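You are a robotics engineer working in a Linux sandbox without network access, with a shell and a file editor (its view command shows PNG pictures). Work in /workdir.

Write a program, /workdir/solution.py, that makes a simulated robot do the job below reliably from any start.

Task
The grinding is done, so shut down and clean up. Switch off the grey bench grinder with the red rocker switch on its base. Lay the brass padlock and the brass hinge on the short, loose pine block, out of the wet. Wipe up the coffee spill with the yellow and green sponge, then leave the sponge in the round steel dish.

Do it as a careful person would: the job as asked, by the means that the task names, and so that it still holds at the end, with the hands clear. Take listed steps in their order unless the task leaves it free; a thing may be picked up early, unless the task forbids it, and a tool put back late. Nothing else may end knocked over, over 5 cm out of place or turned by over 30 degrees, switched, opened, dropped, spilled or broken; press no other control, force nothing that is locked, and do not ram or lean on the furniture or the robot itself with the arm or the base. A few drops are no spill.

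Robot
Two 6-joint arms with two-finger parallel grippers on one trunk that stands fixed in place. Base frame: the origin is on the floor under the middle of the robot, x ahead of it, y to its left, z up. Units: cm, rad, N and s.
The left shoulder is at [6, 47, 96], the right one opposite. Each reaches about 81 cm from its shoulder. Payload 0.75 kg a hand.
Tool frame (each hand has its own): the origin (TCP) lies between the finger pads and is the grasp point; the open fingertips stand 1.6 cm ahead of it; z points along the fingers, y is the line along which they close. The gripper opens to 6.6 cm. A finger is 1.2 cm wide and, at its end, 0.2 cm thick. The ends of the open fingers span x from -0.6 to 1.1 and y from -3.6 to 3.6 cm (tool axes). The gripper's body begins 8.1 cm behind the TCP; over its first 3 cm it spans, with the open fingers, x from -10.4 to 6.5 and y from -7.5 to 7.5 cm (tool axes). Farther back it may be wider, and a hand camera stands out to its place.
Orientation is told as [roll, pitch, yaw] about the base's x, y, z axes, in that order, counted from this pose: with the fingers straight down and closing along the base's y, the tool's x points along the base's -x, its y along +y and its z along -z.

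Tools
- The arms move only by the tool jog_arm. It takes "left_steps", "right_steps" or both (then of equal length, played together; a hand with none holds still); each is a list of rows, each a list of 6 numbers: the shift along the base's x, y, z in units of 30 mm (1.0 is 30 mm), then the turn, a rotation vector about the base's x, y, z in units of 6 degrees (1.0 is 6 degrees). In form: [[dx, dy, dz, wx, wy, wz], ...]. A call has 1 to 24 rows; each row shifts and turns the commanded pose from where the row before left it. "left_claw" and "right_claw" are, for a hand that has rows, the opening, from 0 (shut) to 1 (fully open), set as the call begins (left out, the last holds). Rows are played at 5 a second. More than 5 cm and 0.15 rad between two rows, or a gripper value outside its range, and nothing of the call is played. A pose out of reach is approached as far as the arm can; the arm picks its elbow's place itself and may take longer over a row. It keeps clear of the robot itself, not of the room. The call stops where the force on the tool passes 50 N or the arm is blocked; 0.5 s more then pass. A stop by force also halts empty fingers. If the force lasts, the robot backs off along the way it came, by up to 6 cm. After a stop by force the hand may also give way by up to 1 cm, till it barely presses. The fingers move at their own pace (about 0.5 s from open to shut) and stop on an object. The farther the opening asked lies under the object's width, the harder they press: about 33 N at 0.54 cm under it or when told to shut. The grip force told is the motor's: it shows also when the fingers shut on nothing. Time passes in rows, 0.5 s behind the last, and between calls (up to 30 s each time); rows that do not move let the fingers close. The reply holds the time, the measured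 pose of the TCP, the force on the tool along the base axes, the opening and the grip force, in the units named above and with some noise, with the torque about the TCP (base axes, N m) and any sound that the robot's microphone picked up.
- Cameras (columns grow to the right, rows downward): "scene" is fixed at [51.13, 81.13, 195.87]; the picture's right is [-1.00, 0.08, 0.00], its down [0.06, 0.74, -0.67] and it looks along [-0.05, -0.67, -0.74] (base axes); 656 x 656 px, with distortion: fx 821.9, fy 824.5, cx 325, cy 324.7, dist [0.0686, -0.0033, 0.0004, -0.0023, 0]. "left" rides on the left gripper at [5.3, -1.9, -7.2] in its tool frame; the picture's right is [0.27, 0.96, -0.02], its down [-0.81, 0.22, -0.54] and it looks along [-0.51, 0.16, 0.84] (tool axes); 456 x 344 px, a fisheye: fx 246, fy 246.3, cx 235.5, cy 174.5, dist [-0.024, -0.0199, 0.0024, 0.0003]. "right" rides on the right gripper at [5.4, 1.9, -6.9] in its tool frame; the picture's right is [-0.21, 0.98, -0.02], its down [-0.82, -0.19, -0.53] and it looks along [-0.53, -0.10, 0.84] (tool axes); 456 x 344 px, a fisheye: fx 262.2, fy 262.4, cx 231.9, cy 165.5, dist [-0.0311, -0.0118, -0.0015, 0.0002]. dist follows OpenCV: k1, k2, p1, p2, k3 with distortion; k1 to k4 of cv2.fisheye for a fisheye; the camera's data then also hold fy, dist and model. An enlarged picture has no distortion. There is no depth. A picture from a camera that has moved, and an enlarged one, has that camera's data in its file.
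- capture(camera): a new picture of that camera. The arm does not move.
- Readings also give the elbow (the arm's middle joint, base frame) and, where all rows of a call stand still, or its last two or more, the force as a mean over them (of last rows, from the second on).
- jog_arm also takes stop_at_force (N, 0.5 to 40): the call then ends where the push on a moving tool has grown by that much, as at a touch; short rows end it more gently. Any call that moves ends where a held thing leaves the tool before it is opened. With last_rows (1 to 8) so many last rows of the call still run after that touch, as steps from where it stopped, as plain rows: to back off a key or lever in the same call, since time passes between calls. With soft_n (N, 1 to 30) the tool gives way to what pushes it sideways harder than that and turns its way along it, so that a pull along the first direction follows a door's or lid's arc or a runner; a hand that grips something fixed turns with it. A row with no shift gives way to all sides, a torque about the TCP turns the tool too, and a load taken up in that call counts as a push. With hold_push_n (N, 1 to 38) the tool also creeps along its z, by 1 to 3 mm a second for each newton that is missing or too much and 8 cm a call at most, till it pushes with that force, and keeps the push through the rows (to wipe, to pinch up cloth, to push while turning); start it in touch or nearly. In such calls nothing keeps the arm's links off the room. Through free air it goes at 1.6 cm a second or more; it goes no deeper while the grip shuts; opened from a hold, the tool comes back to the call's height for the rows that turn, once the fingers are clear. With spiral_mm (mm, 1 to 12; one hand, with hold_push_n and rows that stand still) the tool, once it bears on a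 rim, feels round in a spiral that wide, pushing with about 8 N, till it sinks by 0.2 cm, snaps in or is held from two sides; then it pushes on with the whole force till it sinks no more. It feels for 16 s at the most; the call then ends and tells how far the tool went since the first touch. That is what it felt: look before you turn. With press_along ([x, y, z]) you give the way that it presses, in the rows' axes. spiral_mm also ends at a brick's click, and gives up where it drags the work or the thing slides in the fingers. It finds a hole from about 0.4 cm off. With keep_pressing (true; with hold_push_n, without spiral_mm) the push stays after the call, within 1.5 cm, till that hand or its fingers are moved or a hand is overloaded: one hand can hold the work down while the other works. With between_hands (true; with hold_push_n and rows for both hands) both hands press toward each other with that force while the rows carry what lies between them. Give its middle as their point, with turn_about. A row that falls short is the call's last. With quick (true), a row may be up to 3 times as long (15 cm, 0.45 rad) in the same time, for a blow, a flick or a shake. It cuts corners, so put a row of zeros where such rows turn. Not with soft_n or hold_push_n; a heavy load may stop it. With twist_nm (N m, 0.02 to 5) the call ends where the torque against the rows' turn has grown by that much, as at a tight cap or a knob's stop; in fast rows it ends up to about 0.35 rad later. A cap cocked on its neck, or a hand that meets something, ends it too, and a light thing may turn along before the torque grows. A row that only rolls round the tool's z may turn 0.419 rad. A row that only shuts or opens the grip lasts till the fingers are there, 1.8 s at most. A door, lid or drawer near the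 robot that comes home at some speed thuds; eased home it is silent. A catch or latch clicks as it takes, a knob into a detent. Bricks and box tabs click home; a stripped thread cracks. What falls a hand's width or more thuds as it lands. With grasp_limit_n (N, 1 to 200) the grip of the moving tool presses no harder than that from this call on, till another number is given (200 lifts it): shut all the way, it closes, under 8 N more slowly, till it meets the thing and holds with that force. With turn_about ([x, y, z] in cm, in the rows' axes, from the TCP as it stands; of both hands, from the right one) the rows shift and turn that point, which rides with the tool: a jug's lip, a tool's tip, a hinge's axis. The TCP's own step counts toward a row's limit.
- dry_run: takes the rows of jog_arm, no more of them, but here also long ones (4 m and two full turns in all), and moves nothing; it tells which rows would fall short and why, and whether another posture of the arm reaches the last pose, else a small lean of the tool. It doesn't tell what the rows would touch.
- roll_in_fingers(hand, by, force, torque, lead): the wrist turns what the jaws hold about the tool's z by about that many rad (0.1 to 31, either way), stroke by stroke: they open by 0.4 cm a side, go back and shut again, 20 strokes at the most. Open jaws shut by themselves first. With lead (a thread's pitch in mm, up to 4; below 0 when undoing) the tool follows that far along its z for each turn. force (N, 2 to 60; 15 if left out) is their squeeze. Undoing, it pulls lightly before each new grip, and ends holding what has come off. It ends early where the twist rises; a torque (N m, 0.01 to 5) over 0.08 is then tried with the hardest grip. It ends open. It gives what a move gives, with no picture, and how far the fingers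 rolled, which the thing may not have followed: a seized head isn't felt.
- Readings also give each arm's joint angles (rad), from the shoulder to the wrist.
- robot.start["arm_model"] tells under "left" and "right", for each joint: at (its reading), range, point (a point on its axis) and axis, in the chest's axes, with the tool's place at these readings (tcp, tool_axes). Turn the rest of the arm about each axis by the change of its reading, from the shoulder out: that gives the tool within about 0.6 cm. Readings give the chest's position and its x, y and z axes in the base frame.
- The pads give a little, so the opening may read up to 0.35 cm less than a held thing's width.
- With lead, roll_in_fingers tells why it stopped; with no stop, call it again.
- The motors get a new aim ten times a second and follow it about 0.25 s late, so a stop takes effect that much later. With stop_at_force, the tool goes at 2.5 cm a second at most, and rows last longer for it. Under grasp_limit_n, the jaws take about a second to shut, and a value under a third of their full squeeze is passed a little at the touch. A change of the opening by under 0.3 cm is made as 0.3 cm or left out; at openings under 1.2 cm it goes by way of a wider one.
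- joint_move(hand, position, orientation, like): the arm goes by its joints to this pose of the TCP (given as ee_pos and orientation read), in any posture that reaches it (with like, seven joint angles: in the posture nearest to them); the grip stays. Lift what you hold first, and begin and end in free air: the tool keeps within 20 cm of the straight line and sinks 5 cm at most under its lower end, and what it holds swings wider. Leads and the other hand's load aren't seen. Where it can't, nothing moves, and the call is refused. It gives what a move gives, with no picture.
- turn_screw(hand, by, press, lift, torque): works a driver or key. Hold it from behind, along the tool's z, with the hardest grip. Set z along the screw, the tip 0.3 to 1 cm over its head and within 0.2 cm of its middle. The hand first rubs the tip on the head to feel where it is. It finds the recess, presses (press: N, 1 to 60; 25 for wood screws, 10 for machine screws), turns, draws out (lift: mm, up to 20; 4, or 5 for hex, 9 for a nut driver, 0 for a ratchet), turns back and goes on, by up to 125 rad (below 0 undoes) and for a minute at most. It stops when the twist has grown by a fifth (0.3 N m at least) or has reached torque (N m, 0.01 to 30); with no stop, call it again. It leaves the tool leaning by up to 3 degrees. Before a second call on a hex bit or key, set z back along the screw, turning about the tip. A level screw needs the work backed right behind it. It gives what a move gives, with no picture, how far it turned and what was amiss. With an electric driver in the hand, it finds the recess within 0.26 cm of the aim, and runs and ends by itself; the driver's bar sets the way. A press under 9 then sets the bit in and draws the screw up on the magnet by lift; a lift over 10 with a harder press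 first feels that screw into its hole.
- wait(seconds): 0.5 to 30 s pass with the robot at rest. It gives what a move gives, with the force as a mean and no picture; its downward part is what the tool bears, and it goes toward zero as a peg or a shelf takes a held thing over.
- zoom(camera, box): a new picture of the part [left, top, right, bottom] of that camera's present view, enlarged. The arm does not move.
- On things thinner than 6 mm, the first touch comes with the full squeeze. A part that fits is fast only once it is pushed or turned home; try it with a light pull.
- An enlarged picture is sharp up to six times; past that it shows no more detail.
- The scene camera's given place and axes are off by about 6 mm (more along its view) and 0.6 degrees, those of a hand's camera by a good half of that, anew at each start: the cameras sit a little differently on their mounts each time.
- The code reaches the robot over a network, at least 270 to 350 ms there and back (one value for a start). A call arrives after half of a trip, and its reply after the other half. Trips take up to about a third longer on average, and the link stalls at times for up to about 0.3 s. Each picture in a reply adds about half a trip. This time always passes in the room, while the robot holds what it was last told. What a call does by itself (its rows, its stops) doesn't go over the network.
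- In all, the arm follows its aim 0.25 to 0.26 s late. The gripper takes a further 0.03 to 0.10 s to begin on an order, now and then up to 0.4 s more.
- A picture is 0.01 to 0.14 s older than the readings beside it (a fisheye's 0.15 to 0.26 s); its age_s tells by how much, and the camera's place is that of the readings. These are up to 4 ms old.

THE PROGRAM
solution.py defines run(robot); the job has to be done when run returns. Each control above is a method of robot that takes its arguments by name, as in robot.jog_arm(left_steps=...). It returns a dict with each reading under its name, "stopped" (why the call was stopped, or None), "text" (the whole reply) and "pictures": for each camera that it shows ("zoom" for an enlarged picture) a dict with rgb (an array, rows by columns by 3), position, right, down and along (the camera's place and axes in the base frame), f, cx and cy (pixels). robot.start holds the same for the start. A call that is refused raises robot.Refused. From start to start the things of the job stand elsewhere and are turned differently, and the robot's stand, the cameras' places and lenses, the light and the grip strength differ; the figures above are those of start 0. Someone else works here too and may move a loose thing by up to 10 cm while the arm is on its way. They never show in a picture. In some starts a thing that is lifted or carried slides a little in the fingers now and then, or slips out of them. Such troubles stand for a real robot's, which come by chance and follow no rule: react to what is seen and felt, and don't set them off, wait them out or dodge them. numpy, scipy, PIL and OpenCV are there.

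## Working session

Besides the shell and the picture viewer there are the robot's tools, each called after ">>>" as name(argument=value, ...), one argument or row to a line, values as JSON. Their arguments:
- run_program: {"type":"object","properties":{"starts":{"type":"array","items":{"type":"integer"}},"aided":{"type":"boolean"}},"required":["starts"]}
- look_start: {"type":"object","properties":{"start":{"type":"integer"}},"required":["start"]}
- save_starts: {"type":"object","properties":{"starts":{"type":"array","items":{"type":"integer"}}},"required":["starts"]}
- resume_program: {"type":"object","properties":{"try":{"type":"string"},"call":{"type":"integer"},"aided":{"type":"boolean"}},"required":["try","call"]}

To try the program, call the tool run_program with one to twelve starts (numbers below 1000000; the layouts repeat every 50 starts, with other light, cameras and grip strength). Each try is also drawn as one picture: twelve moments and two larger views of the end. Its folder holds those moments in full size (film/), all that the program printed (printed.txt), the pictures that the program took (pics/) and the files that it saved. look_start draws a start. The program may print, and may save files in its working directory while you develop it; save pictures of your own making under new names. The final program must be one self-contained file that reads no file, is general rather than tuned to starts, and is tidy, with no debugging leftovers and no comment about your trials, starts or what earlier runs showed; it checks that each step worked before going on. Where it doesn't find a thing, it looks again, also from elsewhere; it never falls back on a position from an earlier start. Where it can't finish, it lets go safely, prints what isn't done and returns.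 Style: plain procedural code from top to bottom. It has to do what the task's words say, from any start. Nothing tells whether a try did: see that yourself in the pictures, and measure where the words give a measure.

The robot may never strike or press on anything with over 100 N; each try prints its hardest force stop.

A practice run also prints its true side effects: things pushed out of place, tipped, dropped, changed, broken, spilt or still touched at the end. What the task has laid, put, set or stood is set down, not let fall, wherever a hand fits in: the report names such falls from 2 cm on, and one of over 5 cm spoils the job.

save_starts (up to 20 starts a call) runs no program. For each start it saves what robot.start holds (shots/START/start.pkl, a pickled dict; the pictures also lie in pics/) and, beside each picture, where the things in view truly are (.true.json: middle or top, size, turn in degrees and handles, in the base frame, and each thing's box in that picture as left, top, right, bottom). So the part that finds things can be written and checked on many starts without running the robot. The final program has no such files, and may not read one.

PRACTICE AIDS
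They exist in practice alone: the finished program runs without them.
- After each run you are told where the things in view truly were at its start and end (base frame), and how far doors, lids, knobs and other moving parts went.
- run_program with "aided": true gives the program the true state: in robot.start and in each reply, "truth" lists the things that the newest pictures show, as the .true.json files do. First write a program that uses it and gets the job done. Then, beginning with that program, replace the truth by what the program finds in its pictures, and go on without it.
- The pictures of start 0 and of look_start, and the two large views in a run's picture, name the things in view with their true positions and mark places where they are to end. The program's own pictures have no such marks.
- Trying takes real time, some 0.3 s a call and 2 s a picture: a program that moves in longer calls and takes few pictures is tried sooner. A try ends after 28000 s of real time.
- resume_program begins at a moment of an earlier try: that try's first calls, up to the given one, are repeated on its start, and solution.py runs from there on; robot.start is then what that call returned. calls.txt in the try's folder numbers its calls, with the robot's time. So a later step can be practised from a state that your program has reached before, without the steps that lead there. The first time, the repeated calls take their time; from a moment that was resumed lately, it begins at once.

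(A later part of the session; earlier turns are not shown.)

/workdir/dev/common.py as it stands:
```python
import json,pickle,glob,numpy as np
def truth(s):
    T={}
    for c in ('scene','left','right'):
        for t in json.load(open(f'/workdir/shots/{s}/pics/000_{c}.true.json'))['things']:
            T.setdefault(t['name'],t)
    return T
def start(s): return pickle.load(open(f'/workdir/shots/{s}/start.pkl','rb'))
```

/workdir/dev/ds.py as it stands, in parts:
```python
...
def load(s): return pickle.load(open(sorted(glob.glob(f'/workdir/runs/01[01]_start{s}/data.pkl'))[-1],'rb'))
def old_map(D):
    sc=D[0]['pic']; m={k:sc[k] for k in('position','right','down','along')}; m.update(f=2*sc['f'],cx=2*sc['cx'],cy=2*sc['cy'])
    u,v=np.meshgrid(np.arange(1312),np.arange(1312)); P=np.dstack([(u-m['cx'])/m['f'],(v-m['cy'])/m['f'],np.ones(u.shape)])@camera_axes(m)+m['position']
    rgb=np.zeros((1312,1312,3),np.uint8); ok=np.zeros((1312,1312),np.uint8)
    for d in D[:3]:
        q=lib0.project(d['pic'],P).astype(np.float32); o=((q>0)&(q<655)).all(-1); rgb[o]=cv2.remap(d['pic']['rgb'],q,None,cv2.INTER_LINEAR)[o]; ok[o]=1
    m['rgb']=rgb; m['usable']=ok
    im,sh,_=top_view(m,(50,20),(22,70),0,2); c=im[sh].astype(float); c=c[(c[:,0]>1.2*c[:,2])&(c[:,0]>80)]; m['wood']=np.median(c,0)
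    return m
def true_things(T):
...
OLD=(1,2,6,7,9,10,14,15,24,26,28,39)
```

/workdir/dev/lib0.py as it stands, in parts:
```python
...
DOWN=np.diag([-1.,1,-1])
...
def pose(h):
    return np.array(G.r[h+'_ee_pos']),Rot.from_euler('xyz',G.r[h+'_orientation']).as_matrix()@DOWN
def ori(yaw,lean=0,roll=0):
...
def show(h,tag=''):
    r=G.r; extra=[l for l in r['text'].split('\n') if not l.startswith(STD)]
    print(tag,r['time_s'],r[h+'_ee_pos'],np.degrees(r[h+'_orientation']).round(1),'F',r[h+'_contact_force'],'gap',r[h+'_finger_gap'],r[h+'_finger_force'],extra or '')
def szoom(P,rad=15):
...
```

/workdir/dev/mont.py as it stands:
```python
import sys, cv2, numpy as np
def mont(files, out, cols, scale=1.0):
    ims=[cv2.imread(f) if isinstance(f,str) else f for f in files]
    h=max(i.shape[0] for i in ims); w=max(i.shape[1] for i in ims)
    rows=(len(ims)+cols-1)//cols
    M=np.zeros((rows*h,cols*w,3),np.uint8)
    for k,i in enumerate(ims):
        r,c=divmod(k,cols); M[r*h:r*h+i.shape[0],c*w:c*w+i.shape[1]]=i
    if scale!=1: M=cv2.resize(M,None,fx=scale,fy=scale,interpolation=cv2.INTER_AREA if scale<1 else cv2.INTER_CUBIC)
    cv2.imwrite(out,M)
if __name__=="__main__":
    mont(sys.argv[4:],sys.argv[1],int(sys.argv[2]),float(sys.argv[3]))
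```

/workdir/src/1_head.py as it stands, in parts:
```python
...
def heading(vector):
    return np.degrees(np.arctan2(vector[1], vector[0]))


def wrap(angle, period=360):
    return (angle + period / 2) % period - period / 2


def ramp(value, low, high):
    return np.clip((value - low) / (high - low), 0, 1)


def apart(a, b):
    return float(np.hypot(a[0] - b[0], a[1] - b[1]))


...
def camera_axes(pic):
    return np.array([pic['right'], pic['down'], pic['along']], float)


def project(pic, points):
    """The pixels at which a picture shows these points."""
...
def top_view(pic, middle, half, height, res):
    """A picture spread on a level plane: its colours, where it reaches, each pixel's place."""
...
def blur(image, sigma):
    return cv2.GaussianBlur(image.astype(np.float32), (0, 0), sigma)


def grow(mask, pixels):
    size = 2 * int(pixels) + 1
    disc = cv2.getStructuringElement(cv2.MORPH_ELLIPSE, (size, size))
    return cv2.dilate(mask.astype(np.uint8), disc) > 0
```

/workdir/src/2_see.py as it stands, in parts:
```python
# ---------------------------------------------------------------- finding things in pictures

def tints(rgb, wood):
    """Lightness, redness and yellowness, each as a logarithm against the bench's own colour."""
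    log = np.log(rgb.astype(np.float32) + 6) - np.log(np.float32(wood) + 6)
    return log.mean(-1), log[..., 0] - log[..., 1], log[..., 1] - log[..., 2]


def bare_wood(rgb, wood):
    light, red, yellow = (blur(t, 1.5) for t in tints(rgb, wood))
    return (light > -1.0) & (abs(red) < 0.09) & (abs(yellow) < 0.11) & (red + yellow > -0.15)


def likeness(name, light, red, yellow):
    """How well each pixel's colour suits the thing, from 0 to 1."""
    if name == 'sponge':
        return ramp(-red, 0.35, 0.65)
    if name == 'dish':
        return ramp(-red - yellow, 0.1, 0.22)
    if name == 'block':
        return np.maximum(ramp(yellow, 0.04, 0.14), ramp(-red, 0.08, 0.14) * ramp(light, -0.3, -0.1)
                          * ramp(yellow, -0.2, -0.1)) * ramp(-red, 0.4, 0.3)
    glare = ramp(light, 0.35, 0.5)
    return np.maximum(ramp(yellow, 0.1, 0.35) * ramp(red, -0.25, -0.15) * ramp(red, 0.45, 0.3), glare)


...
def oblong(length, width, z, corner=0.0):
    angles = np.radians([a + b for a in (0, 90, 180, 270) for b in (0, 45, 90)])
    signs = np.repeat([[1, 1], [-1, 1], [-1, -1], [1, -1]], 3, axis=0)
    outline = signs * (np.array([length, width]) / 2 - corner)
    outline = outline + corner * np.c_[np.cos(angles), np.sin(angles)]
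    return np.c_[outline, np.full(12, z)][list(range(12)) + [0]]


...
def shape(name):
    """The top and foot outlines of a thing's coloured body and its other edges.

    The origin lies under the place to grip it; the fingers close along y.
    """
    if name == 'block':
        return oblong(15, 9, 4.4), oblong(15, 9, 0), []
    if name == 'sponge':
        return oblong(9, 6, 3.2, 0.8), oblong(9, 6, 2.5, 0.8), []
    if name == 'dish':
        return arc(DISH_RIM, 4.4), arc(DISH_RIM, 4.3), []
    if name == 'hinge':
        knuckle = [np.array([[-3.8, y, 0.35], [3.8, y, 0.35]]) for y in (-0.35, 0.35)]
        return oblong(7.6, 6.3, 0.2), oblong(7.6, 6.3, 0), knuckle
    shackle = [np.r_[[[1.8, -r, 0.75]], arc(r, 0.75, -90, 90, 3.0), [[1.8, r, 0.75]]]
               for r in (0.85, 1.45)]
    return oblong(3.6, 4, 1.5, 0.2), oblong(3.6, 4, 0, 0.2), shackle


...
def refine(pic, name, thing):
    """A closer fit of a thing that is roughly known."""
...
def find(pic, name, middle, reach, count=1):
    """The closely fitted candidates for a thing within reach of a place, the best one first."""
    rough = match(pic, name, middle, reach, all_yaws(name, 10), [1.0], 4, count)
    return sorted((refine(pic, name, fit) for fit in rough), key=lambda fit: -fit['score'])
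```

View /workdir/dev/m1.png

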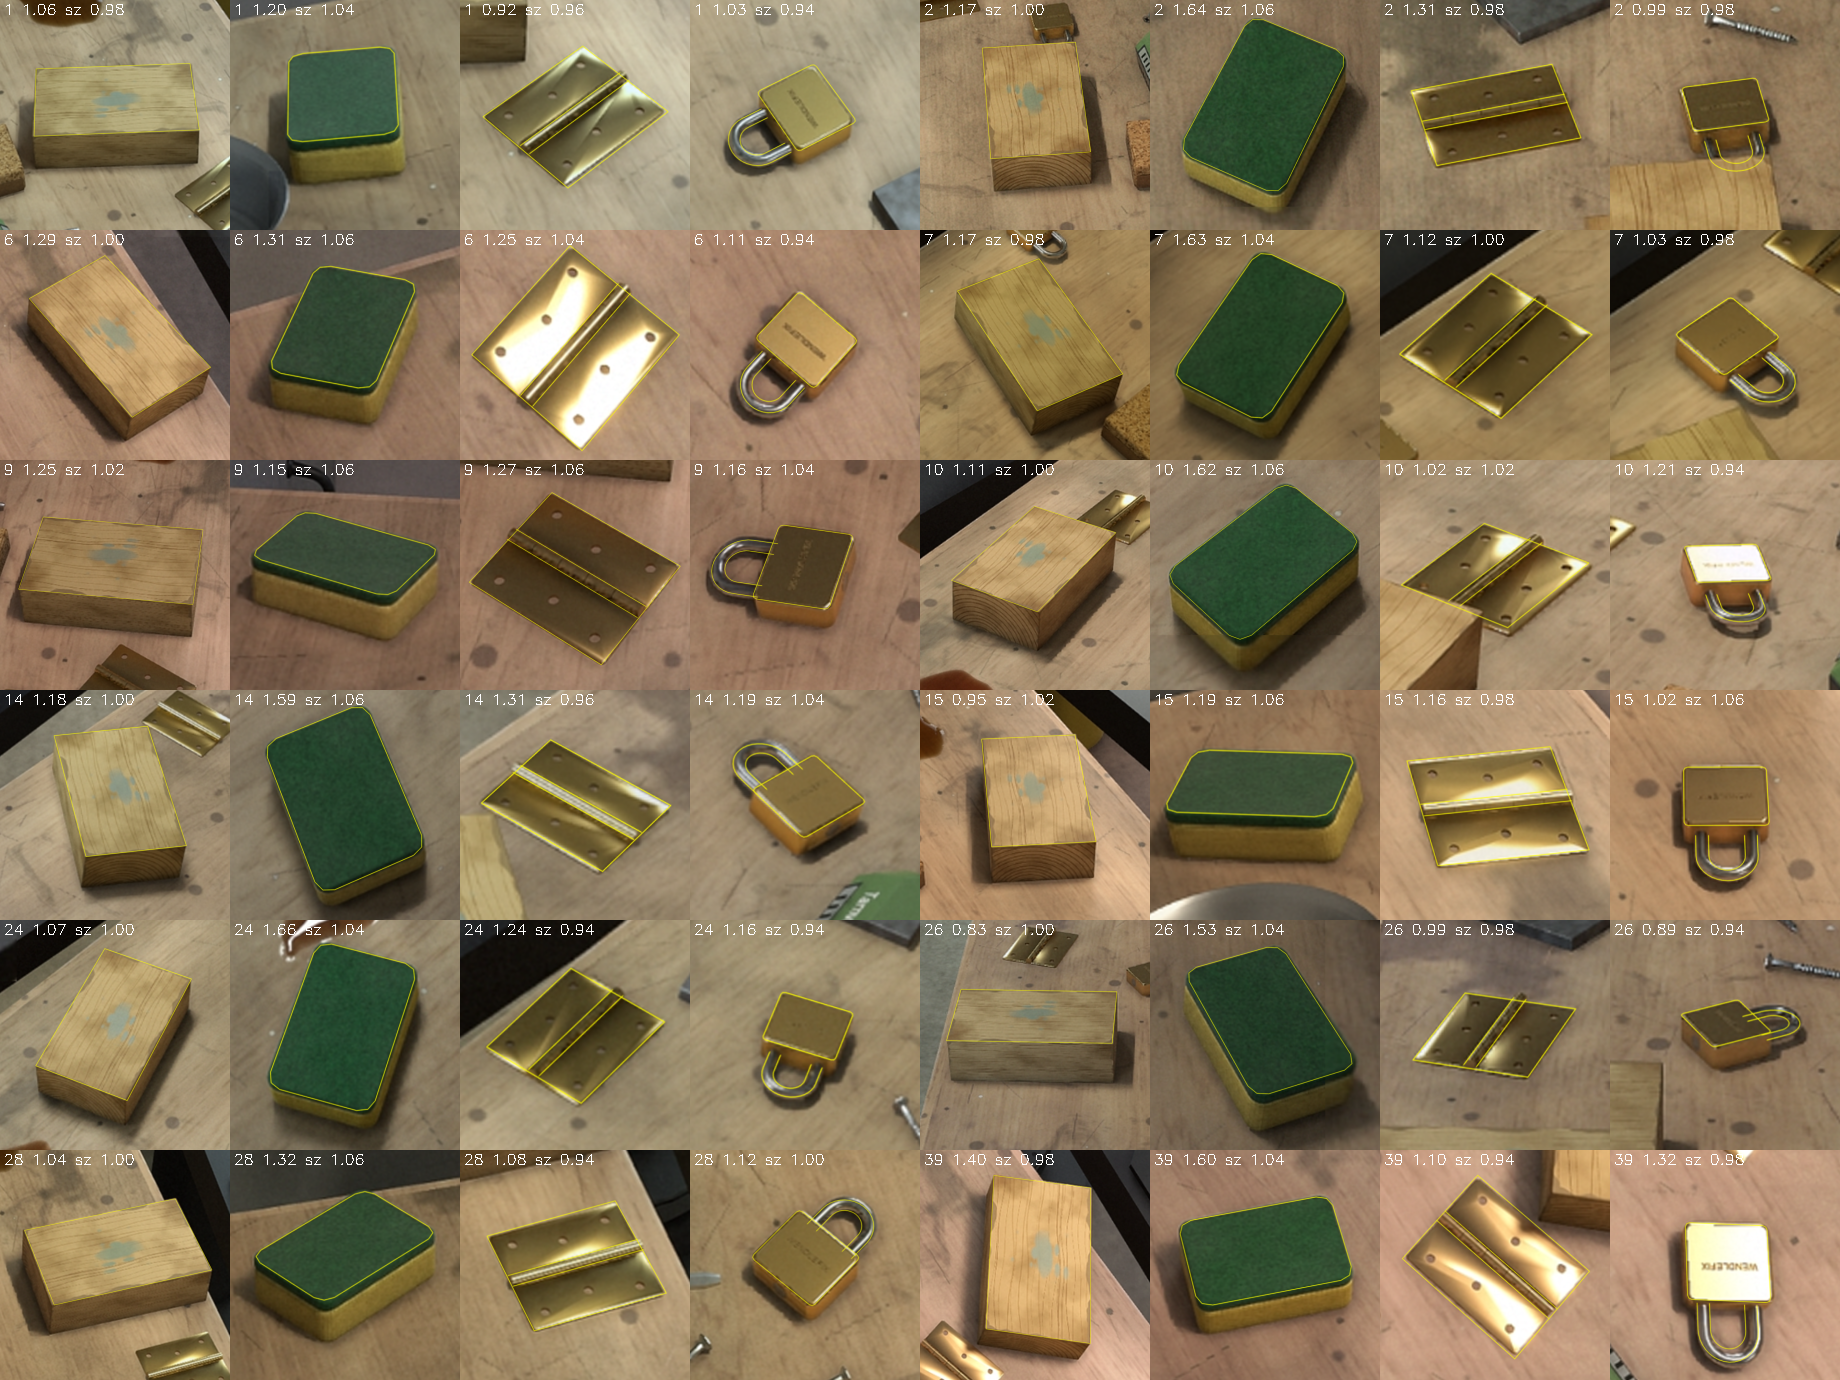

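```bash
cd /workdir/dev && cat > t3.py <<'E'
from ds import *
from common import truth
print(sorted({k for s in range(40) for k in truth(s)})); print(truth(0)['driver chuck'])
for s in range(40):
    T=truth(s); TT=true_things(T); S=SHOULDER['left']
    o='%2d'%s
    if 'driver chuck' in T:
        c=np.array(T['driver chuck']['centre']); ax=np.array(T['driver chuck'].get('axis',[-1,0,0])); ax=ax*np.sign(-ax[0]); tip=c+8*ax
        o+=' tip(%2.0f,%2.0f) ax%4.0f'%(tip[0],tip[1],wrap(heading(ax)-180))
    else: tip=None; o+=' '*18
    for n in('hinge','padlock','block'):
        p,y,_=TT[n]; b=heading(p-S); o+=' |%s r%2.0f b%4.0f y%4.0f'%(n[0],apart(p,S),b,wrap(y-b,180))
        if n!='block':
            o+=' dt%3.0f'%(apart(p,tip) if tip is not None else -1)
            q=Rotation.from_euler('z',-TT['block'][1],degrees=True).apply(p-TT['block'][0]); o+=' db%3.0f'%np.linalg.norm(np.maximum(abs(q[:2])-[7.5,4.5],0))
    S=SHOULDER['right' if TT['rocker'][0][1]<0 else 'left']
    for n in('sponge','dish','rocker'):
        if n in TT: p,y,_=TT[n]; b=heading(p-S); o+=' |%s r%2.0f b%4.0f'%(n[0],apart(p,S),b)+(' y%4.0f'%wrap(y-b,180) if n=='sponge' else '')
    print(o)
E
python3 t3.py
```

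```text
['bench battery charger', 'bench charger plug', 'bench grinder switch', 'cordless driver', 'driver chuck', 'driver trigger', 'hinge', 'measuring jug', 'padlock', 'pine block', 'sanding block', 'sponge', 'steel parts dish', 'steel plate', 'thick screw']
{'name': 'driver chuck', 'centre': [60.0, 34.7, 104.9], 'moves': 'turns', 'axis': [-0.96, -0.28, 0.0], 'pivot': [60.6, 34.8, 104.9], 'now': 0.0, 'shut_open': [0.0, 360.0], 'box': [205, 534, 275, 574]}
 0 tip(52,32) ax  16 |h r35 b -49 y -45 dt 26 db 13 |p r45 b -23 y  41 dt  6 db 16 |b r53 b -50 y -76 |s r34 b  22 y -80 |d r71 b  31 |r r79 b  17
 1 tip(51,28) ax   6 |h r44 b -48 y  70 dt 21 db  4 |p r41 b -29 y  39 dt  9 db 18 |b r57 b -50 y  33 |s r47 b  13 y  66 |d r61 b  19 |r r77 b  12
 2 tip(52,30) ax   7 |h r31 b -28 y  42 dt 19 db 14 |p r44 b -27 y -54 dt  8 db  7 |b r51 b -43 y -43 |s r38 b  11 y  51 |d r63 b  23 |r r78 b  15
 3                   |h r40 b -43 y -84 dt -1 db 12 |p r53 b -37 y -28 dt -1 db 15 |b r54 b -59 y  23 |s r43 b  16 y -20 |d r59 b  28 |r r72 b  11
 4                   |h r46 b -24 y -50 dt -1 db 21 |p r51 b -43 y  40 dt -1 db  5 |b r64 b -48 y -47 |s r45 b  14 y  86 |d r68 b  17 |r r79 b   8
 5                   |h r31 b -25 y  10 dt -1 db 21 |p r52 b -36 y -45 dt -1 db  8 |b r49 b -54 y  75 |s r37 b  24 y  39 |d r63 b  22 |r r80 b  15
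 6 tip(49,25) ax   5 |h r42 b -49 y  76 dt 18 db 14 |p r55 b -44 y  73 dt 17 db 12 |b r61 b -62 y -13 |s r40 b  -7 y  64 |d r66 b  12 |r r79 b   9
 7 tip(51,41) ax   2 |h r23 b -33 y -50 dt 26 db 17 |p r32 b -48 y  46 dt 30 db  7 |b r47 b -47 y  32 |s r35 b  41 y  71 |d r59 b  32 |r r74 b  20
 8 tip(56,26) ax  19 |h r30 b -47 y -34 dt 30 db 23 |p r42 b -50 y  43 dt 26 db 12 |b r57 b -58 y  81 |s r34 b  29 y -64 |d r67 b  22 |r r74 b  13
 9 tip(57,41) ax -29 |h r44 b -34 y   1 dt 23 db  6 |p r50 b -25 y  16 dt 16 db 10 |b r53 b -42 y  36 |s r38 b  21 y -49 |d r68 b  26 |r r76 b  13
10 tip(55,40) ax  -3 |h r39 b -39 y -47 dt 26 db  9 |p r46 b -29 y -17 dt 18 db 12 |b r53 b -52 y -28 |s r57 b  14 y  73 |d r67 b  28 |r r81 b  17
11                   |h r40 b -29 y -60 dt -1 db 16 |p r51 b -33 y  57 dt -1 db 13 |b r49 b -58 y -57 |s r33 b  14 y -20 |d r65 b  25 |r r75 b  15
12                   |h r42 b -17 y -66 dt -1 db 19 |p r54 b -35 y -74 dt -1 db  5 |b r48 b -49 y  54 |s r39 b  43 y  16 |d r66 b  23 |r r76 b  13
13 tip(52,39) ax -20 |h r39 b -48 y -21 dt 29 db 11 |p r49 b -42 y  59 dt 26 db  8 |b r51 b -60 y  63 |s r39 b  19 y  50 |d r64 b  21 |r r81 b  14
14 tip(55,35) ax -19 |h r32 b -28 y  30 dt 21 db  7 |p r52 b -27 y  15 dt 12 db 10 |b r43 b -44 y   6 |s r50 b  15 y -36 |d r66 b  30 |r r74 b  12
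15                   |h r36 b -14 y -12 dt -1 db 21 |p r49 b -28 y  86 dt -1 db 10 |b r50 b -49 y -70 |s r54 b  20 y -56 |d r68 b  31 |r r77 b  14
16 tip(51,35) ax  -4 |h r42 b -33 y  43 dt 16 db 14 |p r42 b -46 y  26 dt 24 db  6 |b r53 b -57 y   6 |s r49 b   2 y  -7 |d r68 b  21 |r r80 b  12
17                   |h r33 b -52 y -52 dt -1 db 13 |p r28 b -25 y  14 dt -1 db 20 |b r53 b -46 y -43 |s r40 b  43 y   5 |d r67 b  32 |r r79 b  20
18                   |h r25 b -14 y -64 dt -1 db 25 |p r38 b -40 y -82 dt -1 db  7 |b r50 b -49 y  24 |s r41 b  44 y -68 |d r66 b  29 |r r80 b  20
19 tip(50,41) ax -14 |h r36 b -30 y  -7 dt 18 db 12 |p r43 b -41 y -20 dt 26 db  6 |b r46 b -55 y  -1 |s r35 b  30 y -23 |d r72 b  25 |r r79 b  16
20 tip(58,47) ax -31 |h r32 b -33 y -83 dt 31 db 14 |p r45 b -29 y  61 dt 25 db 16 |b r49 b -54 y  18 |s r43 b  40 y -51 |d r69 b  29 |r r81 b  17
21 tip(53,31) ax  -8 |h r44 b -50 y  30 dt 26 db  7 |p r44 b -35 y -37 dt 14 db 13 |b r58 b -53 y -24 |s r52 b  17 y  84 |d r66 b  29 |r r77 b  12
22                   |h r41 b -34 y -60 dt -1 db 15 |p r33 b -24 y  77 dt -1 db 21 |b r49 b -58 y  12 |s r34 b  16 y -28 |d r58 b  27 |r r74 b  17
23                   |h r35 b -30 y -84 dt -1 db 21 |p r51 b -33 y -11 dt -1 db  8 |b r56 b -49 y  68 |s r44 b  17 y -72 |d r65 b  18 |r r75 b  11
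24 tip(55,27) ax  20 |h r30 b -45 y -37 dt 28 db 18 |p r40 b -32 y -32 dt 15 db 16 |b r55 b -57 y -10 |s r51 b  27 y -84 |d r69 b  20 |r r78 b  14
25 tip(51,22) ax  32 |h r49 b -52 y  50 dt 20 db 14 |p r46 b -35 y  80 dt  8 db 22 |b r68 b -53 y  79 |s r47 b   7 y  33 |d r67 b  16 |r r82 b  10
26                   |h r49 b  56 y  24 dt -1 db 16 |p r52 b  41 y  -5 dt -1 db  9 |b r36 b  33 y -27 |s r64 b -23 y -40 |d r67 b  -5 |r r81 b -11
27                   |h r41 b -21 y -48 dt -1 db 16 |p r54 b -31 y -68 dt -1 db  6 |b r55 b -45 y -80 |s r32 b  28 y  50 |d r71 b  27 |r r79 b  14
28                   |h r30 b  42 y -34 dt -1 db  6 |p r50 b  36 y   2 dt -1 db 16 |b r28 b  20 y -15 |s r52 b -44 y  80 |d r54 b -15 |r r79 b -16
29                   |h r33 b -29 y -29 dt -1 db 20 |p r49 b -32 y -66 dt -1 db  9 |b r52 b -50 y  55 |s r41 b  21 y -28 |d r64 b  21 |r r82 b  16
30 tip(52,32) ax  14 |h r28 b -34 y -13 dt 22 db 11 |p r47 b -28 y -64 dt  8 db 10 |b r43 b -50 y -80 |s r51 b  28 y  -8 |d r67 b  27 |r r76 b  17
31 tip(52,35) ax  -5 |h r44 b -41 y -38 dt 21 db  9 |p r29 b -34 y -55 dt 22 db 23 |b r58 b -50 y -45 |s r33 b  29 y  79 |d r70 b  26 |r r78 b  15
32 tip(54,37) ax  14 |h r30 b -36 y -43 dt 25 db 14 |p r48 b -30 y -59 dt 16 db  4 |b r49 b -45 y  59 |s r43 b  34 y   0 |d r68 b  36 |r r82 b  19
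33                   |h r36 b -29 y -21 dt -1 db 10 |p r46 b -26 y  45 dt -1 db  8 |b r46 b -47 y  81 |s r43 b  17 y -83 |d r58 b  29 |r r75 b  18
34 tip(57,33) ax  -1 |h r27 b -26 y  77 dt 27 db 24 |p r37 b -39 y  25 dt 24 db 11 |b r54 b -54 y -60 |s r43 b  21 y -58 |d r63 b  20 |r r77 b  15
35 tip(49,34) ax -13 |h r44 b -41 y -18 dt 19 db 17 |p r53 b -52 y -67 dt 31 db  5 |b r66 b -54 y -17 |s r41 b   8 y  65 |d r67 b  12 |r r80 b   8
36 tip(59,32) ax  -7 |h r43 b -42 y -72 dt 25 db 16 |p r53 b -40 y -67 dt 23 db 12 |b r57 b -60 y  53 |s r41 b  11 y  75 |d r68 b  23 |r r77 b  10
37                   |h r30 b -39 y  34 dt -1 db 19 |p r39 b -20 y -37 dt -1 db 23 |b r56 b -51 y -33 |s r31 b  31 y -73 |d r64 b  30 |r r73 b  13
38 tip(58,30) ax  -9 |h r44 b -52 y  76 dt 31 db 13 |p r45 b -28 y -18 dt 14 db 24 |b r61 b -57 y  70 |s r39 b  10 y  56 |d r62 b  20 |r r72 b   8
39                   |h r37 b  13 y -78 dt -1 db  3 |p r44 b  22 y  45 dt -1 db 12 |b r26 b   6 y  53 |s r50 b -42 y  33 |d r57 b -11 |r r81 b -18
```

```bash
cd /workdir && cat > src/3_hand.py <<'E'
# ---------------------------------------------------------------- where the hands really are

TIP = np.array([0.25, 0.0, 1.6])  # the middle of the fingers' ends, in tool axes
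FINGER_EDGE = np.array([[-0.6, 0, 0.4], [-0.35, 0, 1.6], [0.85, 0, 1.6], [0.85, 0.15, 1.6],
                        [1.5, 1.4, -1.4]])  # what the camera sees of a finger; y from its pad


def read_pose(reply, hand):
    """The TCP's place and the tool's axes as the motors tell them."""
    axes = Rotation.from_euler('xyz', reply[hand + '_orientation']).as_matrix() @ DOWN
    return np.array(reply[hand + '_ee_pos'], float), axes


def corrected(pose, error):
    """The fingertips' place and the tool's axes on the map, for a pose that the motors tell."""
    place, axes = pose
    return place + axes @ TIP + error[3:], Rotation.from_rotvec(error[:3]).as_matrix() @ axes


def hand_pose(rig, hand):
    return corrected(read_pose(rig['reply'], hand), rig[hand]['error'])


def posed(pic, tip, axes):
    """A hand's picture, given about its fingertips in tool axes, with the hand at this pose."""
    right, down, along = camera_axes(pic) @ axes.T
    return dict(pic, position=tip + axes @ pic['position'], right=right, down=down, along=along)


def camera_mount(start, hand):
    """The hand camera's given place and axes, about the fingertips and in tool axes."""
    pic = start['pictures'][hand]
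    place, axes = read_pose(start, hand)
    right, down, along = camera_axes(pic) @ axes
    return {'position': (pic['position'] - place) @ axes - TIP,
            'right': right, 'down': down, 'along': along}


def camera_seat(pic, lightness, gap):
    """The camera's true place on the hand, from the outline of the dark, open fingers."""
    edge = np.concatenate([np.linspace(a, b, 2 + int(6 * np.linalg.norm(b - a)))[1:]
                           for a, b in zip(FINGER_EDGE, FINGER_EDGE[1:])]) + [0, gap / 2, 0]
    points, outward = [], []
    for side in (1, -1):
        points.append(edge * [1, side, 1] - TIP)
        along = np.gradient(project(pic, points[-1]), axis=0)
        outward.append(side * along[:, ::-1] * [1, -1] / np.linalg.norm(along, axis=1)[:, None])
    points, outward = np.concatenate(points), np.concatenate(outward)
    shift = np.zeros(3)
    for step, width in ((0.12, 3.0), (0.025, 1.5)):
        shifts = shift + step * np.mgrid[-8:9, -8:9, -8:9].reshape(3, -1).T
        pixels = project(pic, points + shifts[:, None])
        outer, inner = (cv2.remap(lightness, (pixels + w * outward).astype(np.float32), None,
                                  cv2.INTER_LINEAR) for w in (width, -width))
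        shift = shifts[np.argmax(((outer - inner) / (outer + inner + 60)).mean(1))]
    return pic['position'] - shift


def clear_of_fingers(pic, gap):
    """The part of a hand's picture that lies within the lens' circle and beside the fingers."""
    usable = np.zeros(pic['rgb'].shape[:2], np.uint8)
    cv2.circle(usable, (round(pic['cx']), round(pic['cy'])), round(0.52 * usable.shape[1]), 1, -1)
    finger = np.r_[FINGER_EDGE, [[2.1, 2.6, -4.5], [0, 4, -8], [-3, 0, -8], [-1.3, 0, -3]]]
    for side in (1, -1):
        outline = project(pic, (finger + [0, gap / 2, 0]) * [1, side, 1] - TIP)
        cv2.fillPoly(usable, [np.rint(outline).astype(np.int32)], 0)
    return cv2.erode(usable, np.ones((5, 5), np.uint8))


def wood_colour(rgb):
    """The bench's colour, from pixels of which most show the bench."""
    warm = rgb[(rgb[:, 0] > 1.12 * rgb[:, 2]) & (rgb[:, 0] > 60)]
    if len(warm) < 20:
        return None
    return np.median(warm[warm[:, 0] >= np.percentile(warm[:, 0], 30)], 0)


def grain(pic, middle, half, res):
    """The fine pattern of the bare bench in a top view, where it shows, and the pixels' places."""
    rgb, shown, places = top_view(pic, middle, half, 0, res)
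    bare = ~grow(~(shown & bare_wood(rgb, pic['wood'])), 2)
    light = np.log(rgb.sum(2, dtype=np.float32) + 12) * bare
    fine, coarse = (blur(light, s) / (blur(bare, s) + 1e-6) for s in (0.9, 5))
    return np.clip((fine - coarse) * bare, -0.08, 0.08), bare, places


def register(chart, pic, pose, guess):
    """The error of a hand's read pose that lays its picture on the map, or None."""
    res, patch = 8, 16
    tip, axes = corrected(pose, guess)
    middle = tip - 4 * axes[:, 0]
    known, known_bare, places = grain(chart, middle, 22, res)
    error = guess
    for reach in (40, 12, 6):
        view = posed(pic, *corrected(pose, error))
        seen, seen_bare, _ = grain(view, middle, 22, res)
        padded = np.pad(known, reach)
        worth = (cv2.blur(np.float32(seen_bare), (2 * patch,) * 2) > 0.7) & grow(known_bare, reach)
        spots, found = [], []
        for row, column in np.argwhere(worth[patch:-patch:12, patch:-patch:12]) * 12:
            wide = 2 * (patch + reach)
            scores = cv2.matchTemplate(padded[row:row + wide, column:column + wide],
                                       seen[row:row + 2 * patch, column:column + 2 * patch],
                                       cv2.TM_CCOEFF_NORMED)
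            _, score, _, peak = cv2.minMaxLoc(scores)
            if score > 0.45:
                spots.append(places[row + patch, column + patch])
                found.append(spots[-1] + [(peak[0] - reach) / res, (peak[1] - reach) / res, 0])
        if len(spots) < 10:
            return None
        pixels = project(view, spots)

        def misfit(trial):
            misses = project(posed(pic, *corrected(pose, trial)), found) - pixels
            return np.r_[misses.ravel(), (trial - guess) * np.repeat([20, 0.7], 3)]

        for scale in (reach / 3, 1.5):
            error = least_squares(misfit, error, loss='cauchy', f_scale=scale).x
    agreeing = np.linalg.norm(misfit(error)[:-6].reshape(-1, 2), axis=1) < 2.5
    sound = agreeing.sum() >= 12 and agreeing.mean() > 0.55 and np.linalg.norm(error[:3]) < 0.2
    return error if sound else None


def locate_hand(rig, hand, shot):
    """Lay a hand's picture on the map and keep what it tells of the hand's pose."""
    arm, gap = rig[hand], rig['reply'][hand + '_finger_gap']
    pic = dict(shot, **arm['mount'])
    axes = camera_axes(shot).T @ camera_axes(pic)
    pose = shot['position'] - axes @ (pic['position'] + TIP), axes
    if gap > 6.5:
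        arm['open views'].append(shot['rgb'].max(2))
        arm['seat'] = camera_seat(pic, np.mean(arm['open views'], 0, dtype=np.float32), gap)
    pic['position'] = arm['seat']
    pic['usable'] = clear_of_fingers(pic, gap)
    tip, axes = corrected(pose, arm['error'])
    rgb, shown, _ = top_view(posed(pic, tip, axes), tip, 22, 0, 2)
    charted = top_view(rig['map'], tip, 22, 0, 2)[0]
    wood = wood_colour(rgb[shown & bare_wood(charted, rig['map']['wood'])])
    pic['wood'] = arm['wood'] = arm.get('wood', rig['map']['wood']) if wood is None else wood
    error = register(rig['map'], pic, pose, arm['error'])
    if error is not None:
        arm['error'] = error
    return dict(posed(pic, *corrected(pose, arm['error'])), located=error is not None)


E
cat > dev/t4.py <<'E'
from ds import *
from common import start
ims=[]; seats=[]
NM={'pine block':'block','steel parts dish':'dish'}
for s in map(int,sys.argv[1:]) if sys.argv[1:] else OLD:
    D,T=load(s); m=old_map(D); TT=true_things(T); st=start(s)
    rig={'map':m}
    for h in SHOULDER: mt=camera_mount(st,h); rig[h]={'mount':mt,'seat':mt['position'],'open views':[],'error':np.zeros(6)}
    TH={n:find(m,n,TT[n][0],4,1)[0] for n in('block','sponge','hinge','padlock','dish')}
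    last={}; out=[]
    for d in D:
        if d['tag'][:2]!='h ': continue
        h=min(SHOULDER,key=lambda h:np.linalg.norm(d['r'][h+'_ee_pos']-d['pic']['position'])); rig['reply']=d['r']
        t0=time.time(); pic=locate_hand(rig,h,d['pic']); t1=time.time()-t0; last[h]=d['pic']
        n=d['tag'][2:-2]; n=NM.get(n,n); o=n[:2]+('' if pic['located'] else ' FAIL')
        if n in TH:
            f=refine(pic,n,TH[n]); o+=' %.1f/%.0f/%.0f/%.0f'%(f['score'],10*apart(f['place'],TH[n]['place']),f['yaw']-TH[n]['yaw'],100*(f['size']-TH[n]['size']))
        out.append(o)
    print(s,' | '.join(out),'t%.1f'%t1)
    for h in last:
        a=rig[h]; seats.append(a['seat']-a['mount']['position']); pic=dict(last[h],**a['mount']); pic['position']=a['seat']
        im=cv2.cvtColor(np.mean(a['open views'],0).astype(np.uint8),cv2.COLOR_GRAY2BGR); im[...,0]+=60*(1-clear_of_fingers(pic,6.6))
        for sd in(1,-1): cv2.polylines(im,[np.rint(project(pic,(FINGER_EDGE+[0,3.3,0])*[1,sd,1]-TIP)*16).astype(np.int32)],False,(0,255,255),1,cv2.LINE_AA,4)
        ims.append(im)
print(np.mean(seats,0),np.std(seats,0),np.abs(seats).max(0))
mont(ims[:8],'m1.png',4)
E
cd dev && python3 t4.py; python3 -c "
from common import *
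import json
print([truth(s)['bench grinder switch']['now'] for s in range(40)])
for s in range(40):
    n=[t['name'] for t in json.load(open(f'/workdir/shots/{s}/pics/000_scene.true.json'))['things']]
    m=[k for k in ('bench grinder switch','sponge','hinge','padlock','pine block','steel parts dish') if k not in n]
    if m: print(s,m)
print([ (j['range']) for j in start(0)['arm_model']['left']['joints']] if 'joints' in start(0)['arm_model']['left'] else start(0)['arm_model']['left'])
"
```

```text
1 bl 0.6/1/-1/0 | bl 0.7/1/-1/0 | hi 1.0/1/-1/-2 | hi 0.9/1/-1/-2 | pa 1.0/1/1/-4 | pa 1.0/2/1/-6 | sp | sp 1.5/1/0/-2 | sp 1.5/1/0/-2 | di 1.2/5/0/-2 | sw | sw t0.2
2 bl 1.0/0/1/-2 | bl 0.8/2/0/-4 | hi 1.3/1/0/0 | hi 1.3/0/0/0 | pa 1.1/0/1/2 | pa 1.1/1/0/4 | sp | sp 1.5/1/0/-2 | sp 1.4/1/0/-2 | di 1.2/1/0/-2 | sw | sw t0.2
6 bl 0.8/3/-1/-2 | bl 0.8/1/0/0 | hi 1.2/0/0/-2 | hi 1.2/0/0/0 | pa 0.8/1/1/2 | pa 1.1/0/0/2 | sp | sp 1.6/1/0/-2 | sp 1.5/1/0/-2 | di 1.0/3/0/-2 | sw | sw t0.2
7 bl 0.6/2/0/-2 | bl 0.6/2/0/0 | hi 1.0/0/0/-4 | hi 1.0/1/1/-4 | pa 0.9/1/-1/2 | pa 0.8/1/-1/2 | sp | sp 1.5/2/0/0 | sp 1.3/2/0/-2 | di 1.1/1/0/0 | sw | sw t0.2
9 bl 1.0/0/0/0 | bl 0.7/1/0/-2 | hi 1.1/1/0/0 | hi 1.1/0/0/0 | pa 1.0/1/0/2 | pa 1.1/0/0/4 | sp | sp 1.5/1/1/2 | sp 1.4/1/1/2 | di 1.1/3/0/0 | sw | sw t0.2
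10 bl 0.7/1/1/0 | bl 0.7/1/1/0 | hi 1.3/3/1/6 | hi 1.1/4/1/6 | pa 0.8/1/-1/0 | pa 0.8/1/-1/0 | sp | sp 1.2/1/0/-2 | sp 1.3/2/0/0 | di 1.1/2/0/0 | sw | sw t0.2
14 bl 0.8/1/0/0 | bl 0.8/1/0/0 | hi 1.3/1/-1/0 | hi 1.3/1/-1/0 | pa 1.2/1/0/2 | pa 1.2/1/0/2 | sp | sp 1.4/1/0/-2 | sp 1.4/2/0/-2 | di 1.0/1/0/-2 | sw | sw t0.2
15 bl 0.7/1/0/0 | bl 0.6/1/0/0 | hi 1.0/1/0/0 | hi 1.2/1/0/0 | pa 0.9/1/0/0 | pa 1.0/1/0/0 | sp | sp 1.4/1/0/2 | sp 1.4/1/0/2 | di 0.9/4/0/0 | sw | sw t0.2
24 bl 0.7/0/-1/-2 | bl 0.7/0/0/-2 | hi 1.2/0/0/2 | hi 1.2/1/0/0 | pa 0.9/1/0/-2 | pa 1.0/1/0/-2 | sp | sp 1.1/1/0/-2 | sp 1.1/2/-1/-2 | di 1.0/2/0/0 | sw | sw FAIL t0.1
26 bl 0.4/1/0/0 | bl 0.6/1/0/0 | hi 1.1/0/-1/0 | hi 1.0/1/-1/0 | pa 0.8/0/3/2 | pa 0.8/1/3/0 | sp | sp 1.2/1/0/0 | sp 1.3/3/0/0 | di 1.1/3/0/-2 | sw | sw t0.2
28 bl 0.6/2/-1/0 | bl 0.6/2/0/0 | hi 1.1/1/0/-2 | hi 1.1/1/-1/-4 | pa 1.0/1/-1/2 | pa 1.2/1/-1/2 | sp | sp 1.2/1/0/0 | sp 1.2/1/-1/0 | di 1.1/1/0/0 | sw | sw t0.2
39 bl 1.1/0/0/0 | bl 0.9/0/0/0 | hi 1.0/1/0/-4 | hi 0.9/1/0/-4 | pa 1.1/1/1/2 | pa 1.2/1/1/2 | sp | sp 1.6/1/0/-2 | sp 1.6/2/0/-2 | di 1.1/2/0/0 | sw | sw t0.3
[-0.11  0.08  0.11] [0.2  0.23 0.32] [0.53 0.48 0.74]
[7.0, 7.0, 7.0, 7.0, 7.0, 7.0, 7.0, 7.0, 7.0, 7.0, 7.0, 7.0, 7.0, 7.0, 7.0, 7.0, 7.0, 7.0, 7.0, 7.0, 7.0, 7.0, 7.0, 7.0, 7.0, 7.0, 7.0, 7.0, 7.0, 7.0, 7.0, 7.0, 7.0, 7.0, 7.0, 7.0, 7.0, 7.0, 7.0, 7.0]
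{'at': [0.89221, 0.2255, 0.0, 1.33884, -0.00052, 1.59209, 0.89064], 'range': [[-3.05433, 3.05433], [-1.81514, 1.22173], [0.0, 0.0], [0.03491, 3.10669], [-3.05433, 3.05433], [-1.8326, 2.19911], [-3.05433, 3.05433]], 'point': [[6.0, 47.0, -4.8], [6.0, 47.0, 0.0], [6.0, 47.0, 0.0], [13.85, 37.26, 27.91], [26.41, 21.69, 28.04], [32.68, 13.9, 28.1], [32.59, 14.03, 17.63]], 'axis': [[0.0, 0.0, -1.0], [0.7785, 0.6276, 0.0], [0.0, 0.0, 0.0], [0.7785, 0.6276, 0.0], [-0.6276, 0.7785, -0.0065], [0.7785, 0.6276, 0.0005], [0.009, -0.0119, 0.9999]], 'slides': [False, False, False, False, False, False, False], 'tcp': [32.51, 14.14, 8.13], 'tool_axes': [[-1.0, 0.0008, 0.0082], [0.0009, 0.9999, 0.0119], [-0.0082, 0.0119, -0.9999]]}
```

View /workdir/dev/m1.png

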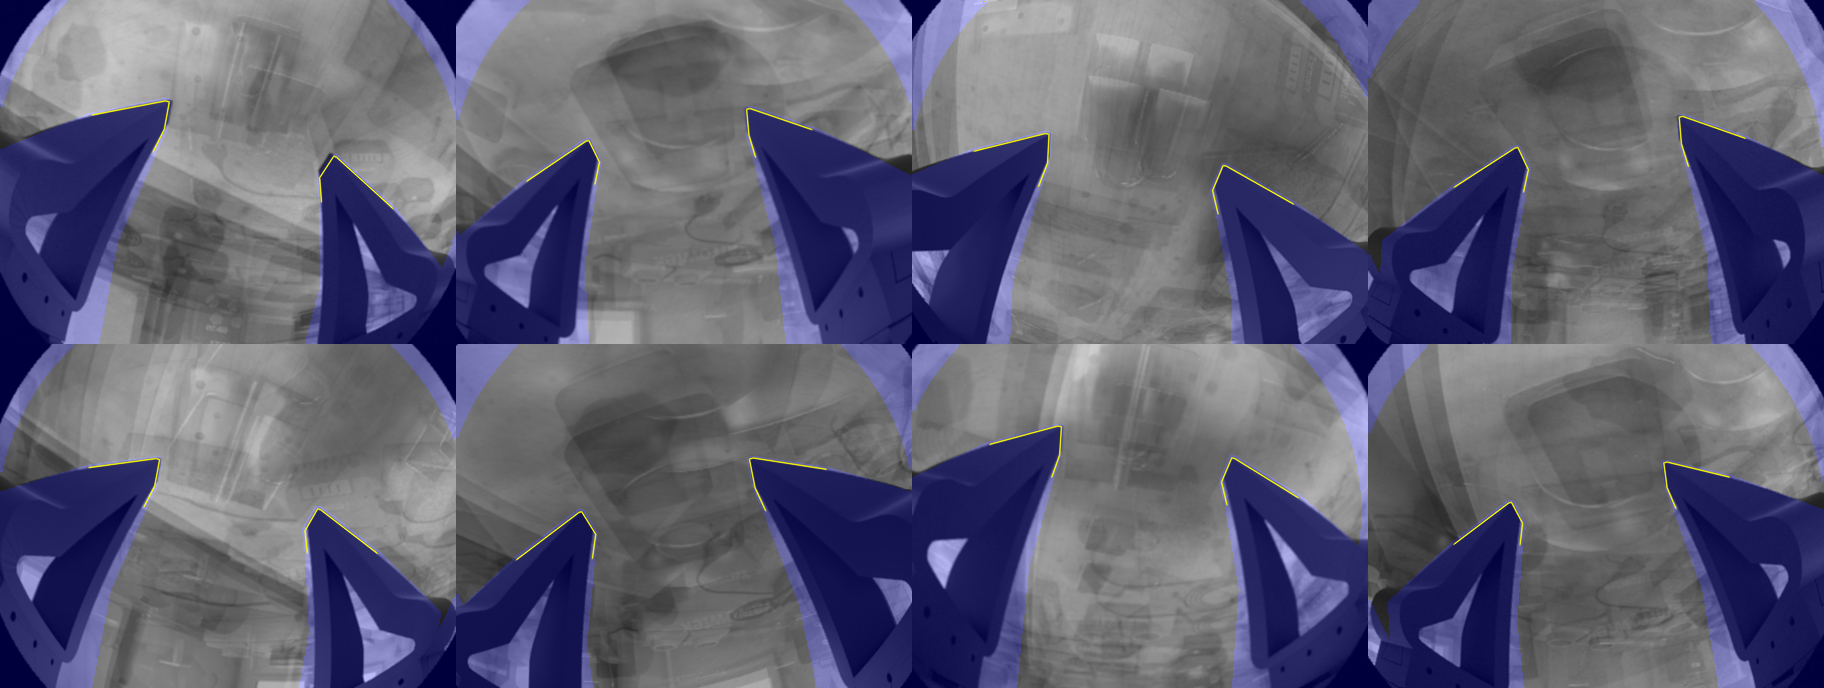

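```bash
cd /workdir && python3 - <<'E'
p='src/3_hand.py'; s=open(p).read()
s=s.replace("((0.12, 3.0), (0.025, 1.5))","((0.12, 3.0), (0.06, 1.5), (0.02, 1.0))")
open(p,'w').write(s)
p='src/2_see.py'; s=open(p).read()
a=s.index("        return np.maximum(ramp(yellow, 0.04"); b=s.index("    glare = ")
s=s[:a]+"        return ramp(yellow, 0.02, 0.12) * ramp(red, -0.2, -0.1) - ramp(-yellow, 0.08, 0.16)\n"+s[b:]
s=s.replace("oblong(9, 6, 3.2, 0.8), oblong(9, 6, 2.5, 0.8)","oblong(9.35, 6.25, 3.2, 0.8), oblong(9.35, 6.25, 2.5, 0.8)")
s=s.replace("return ramp(-red, 0.35, 0.65)","return ramp(-red, 0.3, 0.55)")
s+='''def blobs(mask, res, least, most):
    """The connected parts of a mask with an area between these bounds."""
    count, labels, stats, _ = cv2.connectedComponentsWithStats(mask.astype(np.uint8))
    return [labels == k for k in range(1, count) if least < stats[k, 4] / res ** 2 < most]


def find_rocker(pic, middle, half):
    """The middle of the small red patch that is set in grey, or None."""
    res = 8
    rgb, shown, places = top_view(pic, middle, half, HEIGHT['rocker'], res)
    _, red, yellow = (blur(t, 0.8) for t in tints(rgb, pic['wood']))
    best, best_score = None, 0.25
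    for blob in blobs(shown & (red > 0.35), res, 0.4, 16):
        around = grow(blob, res) & ~grow(blob, res / 2) & shown
        score = np.mean((red + yellow)[around] < -0.1) * min(np.percentile(red[blob], 80), 1)
        place = places[blob].mean(0)
        if score > best_score and min(apart(place, s) for s in SHOULDER.values()) < 90:
            best, best_score = place, score
    return best


def find_spill(pic):
    """The places that the brown puddle covers, its highlights included, or None."""
    res = 4
    rgb, shown, places = top_view(pic, MAP_MIDDLE, MAP_HALF, 0, res)
    light, red, yellow = (blur(t, 0.7) for t in tints(rgb, pic['wood']))
    brown = (red > 0.22) & (light < -0.25)
    glint = (red + yellow < -0.15) & (light > 0.1) & grow(brown, 4 * res)
    wet = ~grow(~grow((brown | glint) & shown, 1), 1)
    bare = bare_wood(rgb, pic['wood'])
    best, best_score = None, 0.3
    for blob in blobs(grow(~grow(~wet, 2), 2), res, 12, 200):
        around = grow(blob, 2 * res) & ~grow(blob, res)
        score = bare[around].mean() * ramp(np.percentile(red[blob], 85), 0.2, 0.55)
        if score > best_score:
            best, best_score = places[grow(blob, 2) & wet], score
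    return best


'''
open(p,'w').write(s)
E
cat > dev/t1.py <<'E'
from ds import *
for s in OLD:
    D,T=load(s); m=old_map(D); TT=true_things(T); out=[]; t0=time.time()
    for n in('block','sponge','dish','hinge','padlock'):
        F=find(m,n,MAP_MIDDLE,MAP_HALF,4); good=[f for f in F if apart(f['place'],TT[n][0])<4.5]; bad=[f for f in F if apart(f['place'],TT[n][0])>=4.5]
        g=good[0] if good else None
        out.append(n[:2]+(' %.2f'%g['score'] if g else ' MISS')+('/%.2f(%.0f,%.0f)'%(bad[0]['score'],*bad[0]['place'][:2]) if bad else ''))
    r=find_rocker(m,MAP_MIDDLE,MAP_HALF); w=find_spill(m)
    print(s,' '.join(out),'rk',None if r is None else (r-TT['rocker'][0])[:2],'spill',None if w is None else ((w.mean(0)-TT['rocker'][0])[:2].round(),len(w)//16),'%.0fs'%(time.time()-t0))
E
cd dev && python3 t1.py
```

```text
1 bl 1.09/0.68(59,7) sp 1.32/0.71(67,29) di 1.37/0.56(78,7) hi 0.92/0.85(22,-12) pa 1.03/0.64(53,-31) rk [-0.65 -0.1 ] spill (array([-39.,  13.]), 55) 8s
2 bl 1.14/0.79(53,67) sp 1.66/0.62(79,18) di 1.33/0.73(60,17) hi 1.31 pa 0.99/0.71(36,33) rk [0.87 0.96] spill (array([-39.,  13.]), 63) 8s
6 bl 1.32/0.74(24,-39) sp 1.46/0.82(53,0) di 1.40/0.54(62,10) hi 1.24/0.79(24,-39) pa 1.12/0.73(21,-54) rk [-0.9   0.57] spill (array([-41.,  11.]), 61) 7s
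7 bl 1.14/0.64(27,30) sp 1.66/0.69(74,24) di 1.44/0.66(57,25) hi 1.12/0.81(59,28) pa 1.03/0.66(40,-7) rk None spill (array([-38.,  15.]), 60) 7s
9 bl 1.23/0.65(63,9) sp 1.28/0.67(62,18) di 1.38/0.69(65,19) hi 1.27/0.82(70,16) pa 1.17/0.71(43,20) rk [ 0.39 -2.69] spill (array([-37.,  16.]), 65) 7s
10 bl 1.11/0.66(54,54) sp 1.65/0.68(61,26) di 1.39/0.73(69,-19) hi 1.02/0.75(61,29) pa 1.21/0.55(39,23) rk [-0.04  0.4 ] spill (array([-40.,  12.]), 64) 8s
14 bl 1.15/0.62(60,42) sp 1.65/0.77(64,19) di 1.28/0.78(67,-16) hi 1.31/0.71(65,21) pa 1.19/0.61(41,11) rk None spill (array([-37.,  17.]), 55) 8s
15 bl 1.00/0.56(27,23) sp 1.33/0.78(78,31) di 1.43/0.52(88,-22) hi 1.16/0.65(55,-32) pa 1.02/0.55(43,11) rk [-0.99 -4.52] spill (array([-38.,  15.]), 61) 8s
24 bl 1.07/0.63(52,67) sp 1.68/0.82(60,21) di 1.38/0.62(32,37) hi 1.24/0.76(61,23) pa 1.16/0.63(44,-14) rk None spill (array([-39.,  13.]), 62) 7s
26 bl 0.93/0.62(80,108) sp 1.59/0.70(71,90) di 1.31/0.78(63,74) hi 0.99/0.72(65,84) pa 0.90/0.53(66,84) rk [-0.48 -0.85] spill (array([-40.,  10.]), 59) 8s
28 bl 1.19/0.67(59,59) sp 1.46/0.66(73,74) di 1.41/0.67(59,72) hi 1.08/0.52(41,36) pa 1.12/0.53(40,37) rk [ 0.67 -2.6 ] spill (array([-40.,   9.]), 56) 8s
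39 bl 1.43/0.64(29,2) sp 1.62 di 1.45 hi 1.10/0.93(54,55) pa 1.32/0.61(25,-6) rk [0.95 0.88] spill (array([-39.,  11.]), 61) 8s
```

```bash
cd /workdir/dev && cat > t5.py <<'E'
from ds import *
ims=[]
for s in OLD:
    D,T=load(s); m=old_map(D); TT=true_things(T)
    rgb,sh,_=top_view(m,TT['rocker'][0],7,2.8,8); l,r,y=(blur(t,.8) for t in tints(rgb,m['wood'])); k=np.unravel_index((r*sh).argmax(),r.shape)
    print(s,'%.2f %.2f %.2f'%(l[k],r[k],y[k]),((r>.35)&sh).sum()/64,((r-y>.35)&sh).sum()/64)
    ims.append(top_view(m,TT['rocker'][0],7,2.8,16)[0][...,::-1])
mont(ims,'m1.png',6)
E
python3 t5.py
```

```text
1 -1.05 0.88 -0.14 1.453125 2.28125
2 -1.21 1.29 -0.45 3.0625 3.796875
6 -0.95 0.99 -0.15 2.0625 2.375
7 -0.82 0.50 -0.04 0.765625 1.203125
9 -1.40 1.08 0.34 5.484375 5.9375
10 -1.28 0.93 -0.28 1.890625 2.34375
14 -0.96 0.42 -0.02 0.125 0.734375
15 -1.07 0.93 -0.23 1.75 2.328125
24 -0.79 0.46 -0.18 0.703125 1.359375
26 -1.67 1.51 -0.36 3.8125 4.734375
28 -1.04 1.04 0.17 2.703125 2.828125
39 -0.90 1.14 -0.40 1.9375 2.296875
```

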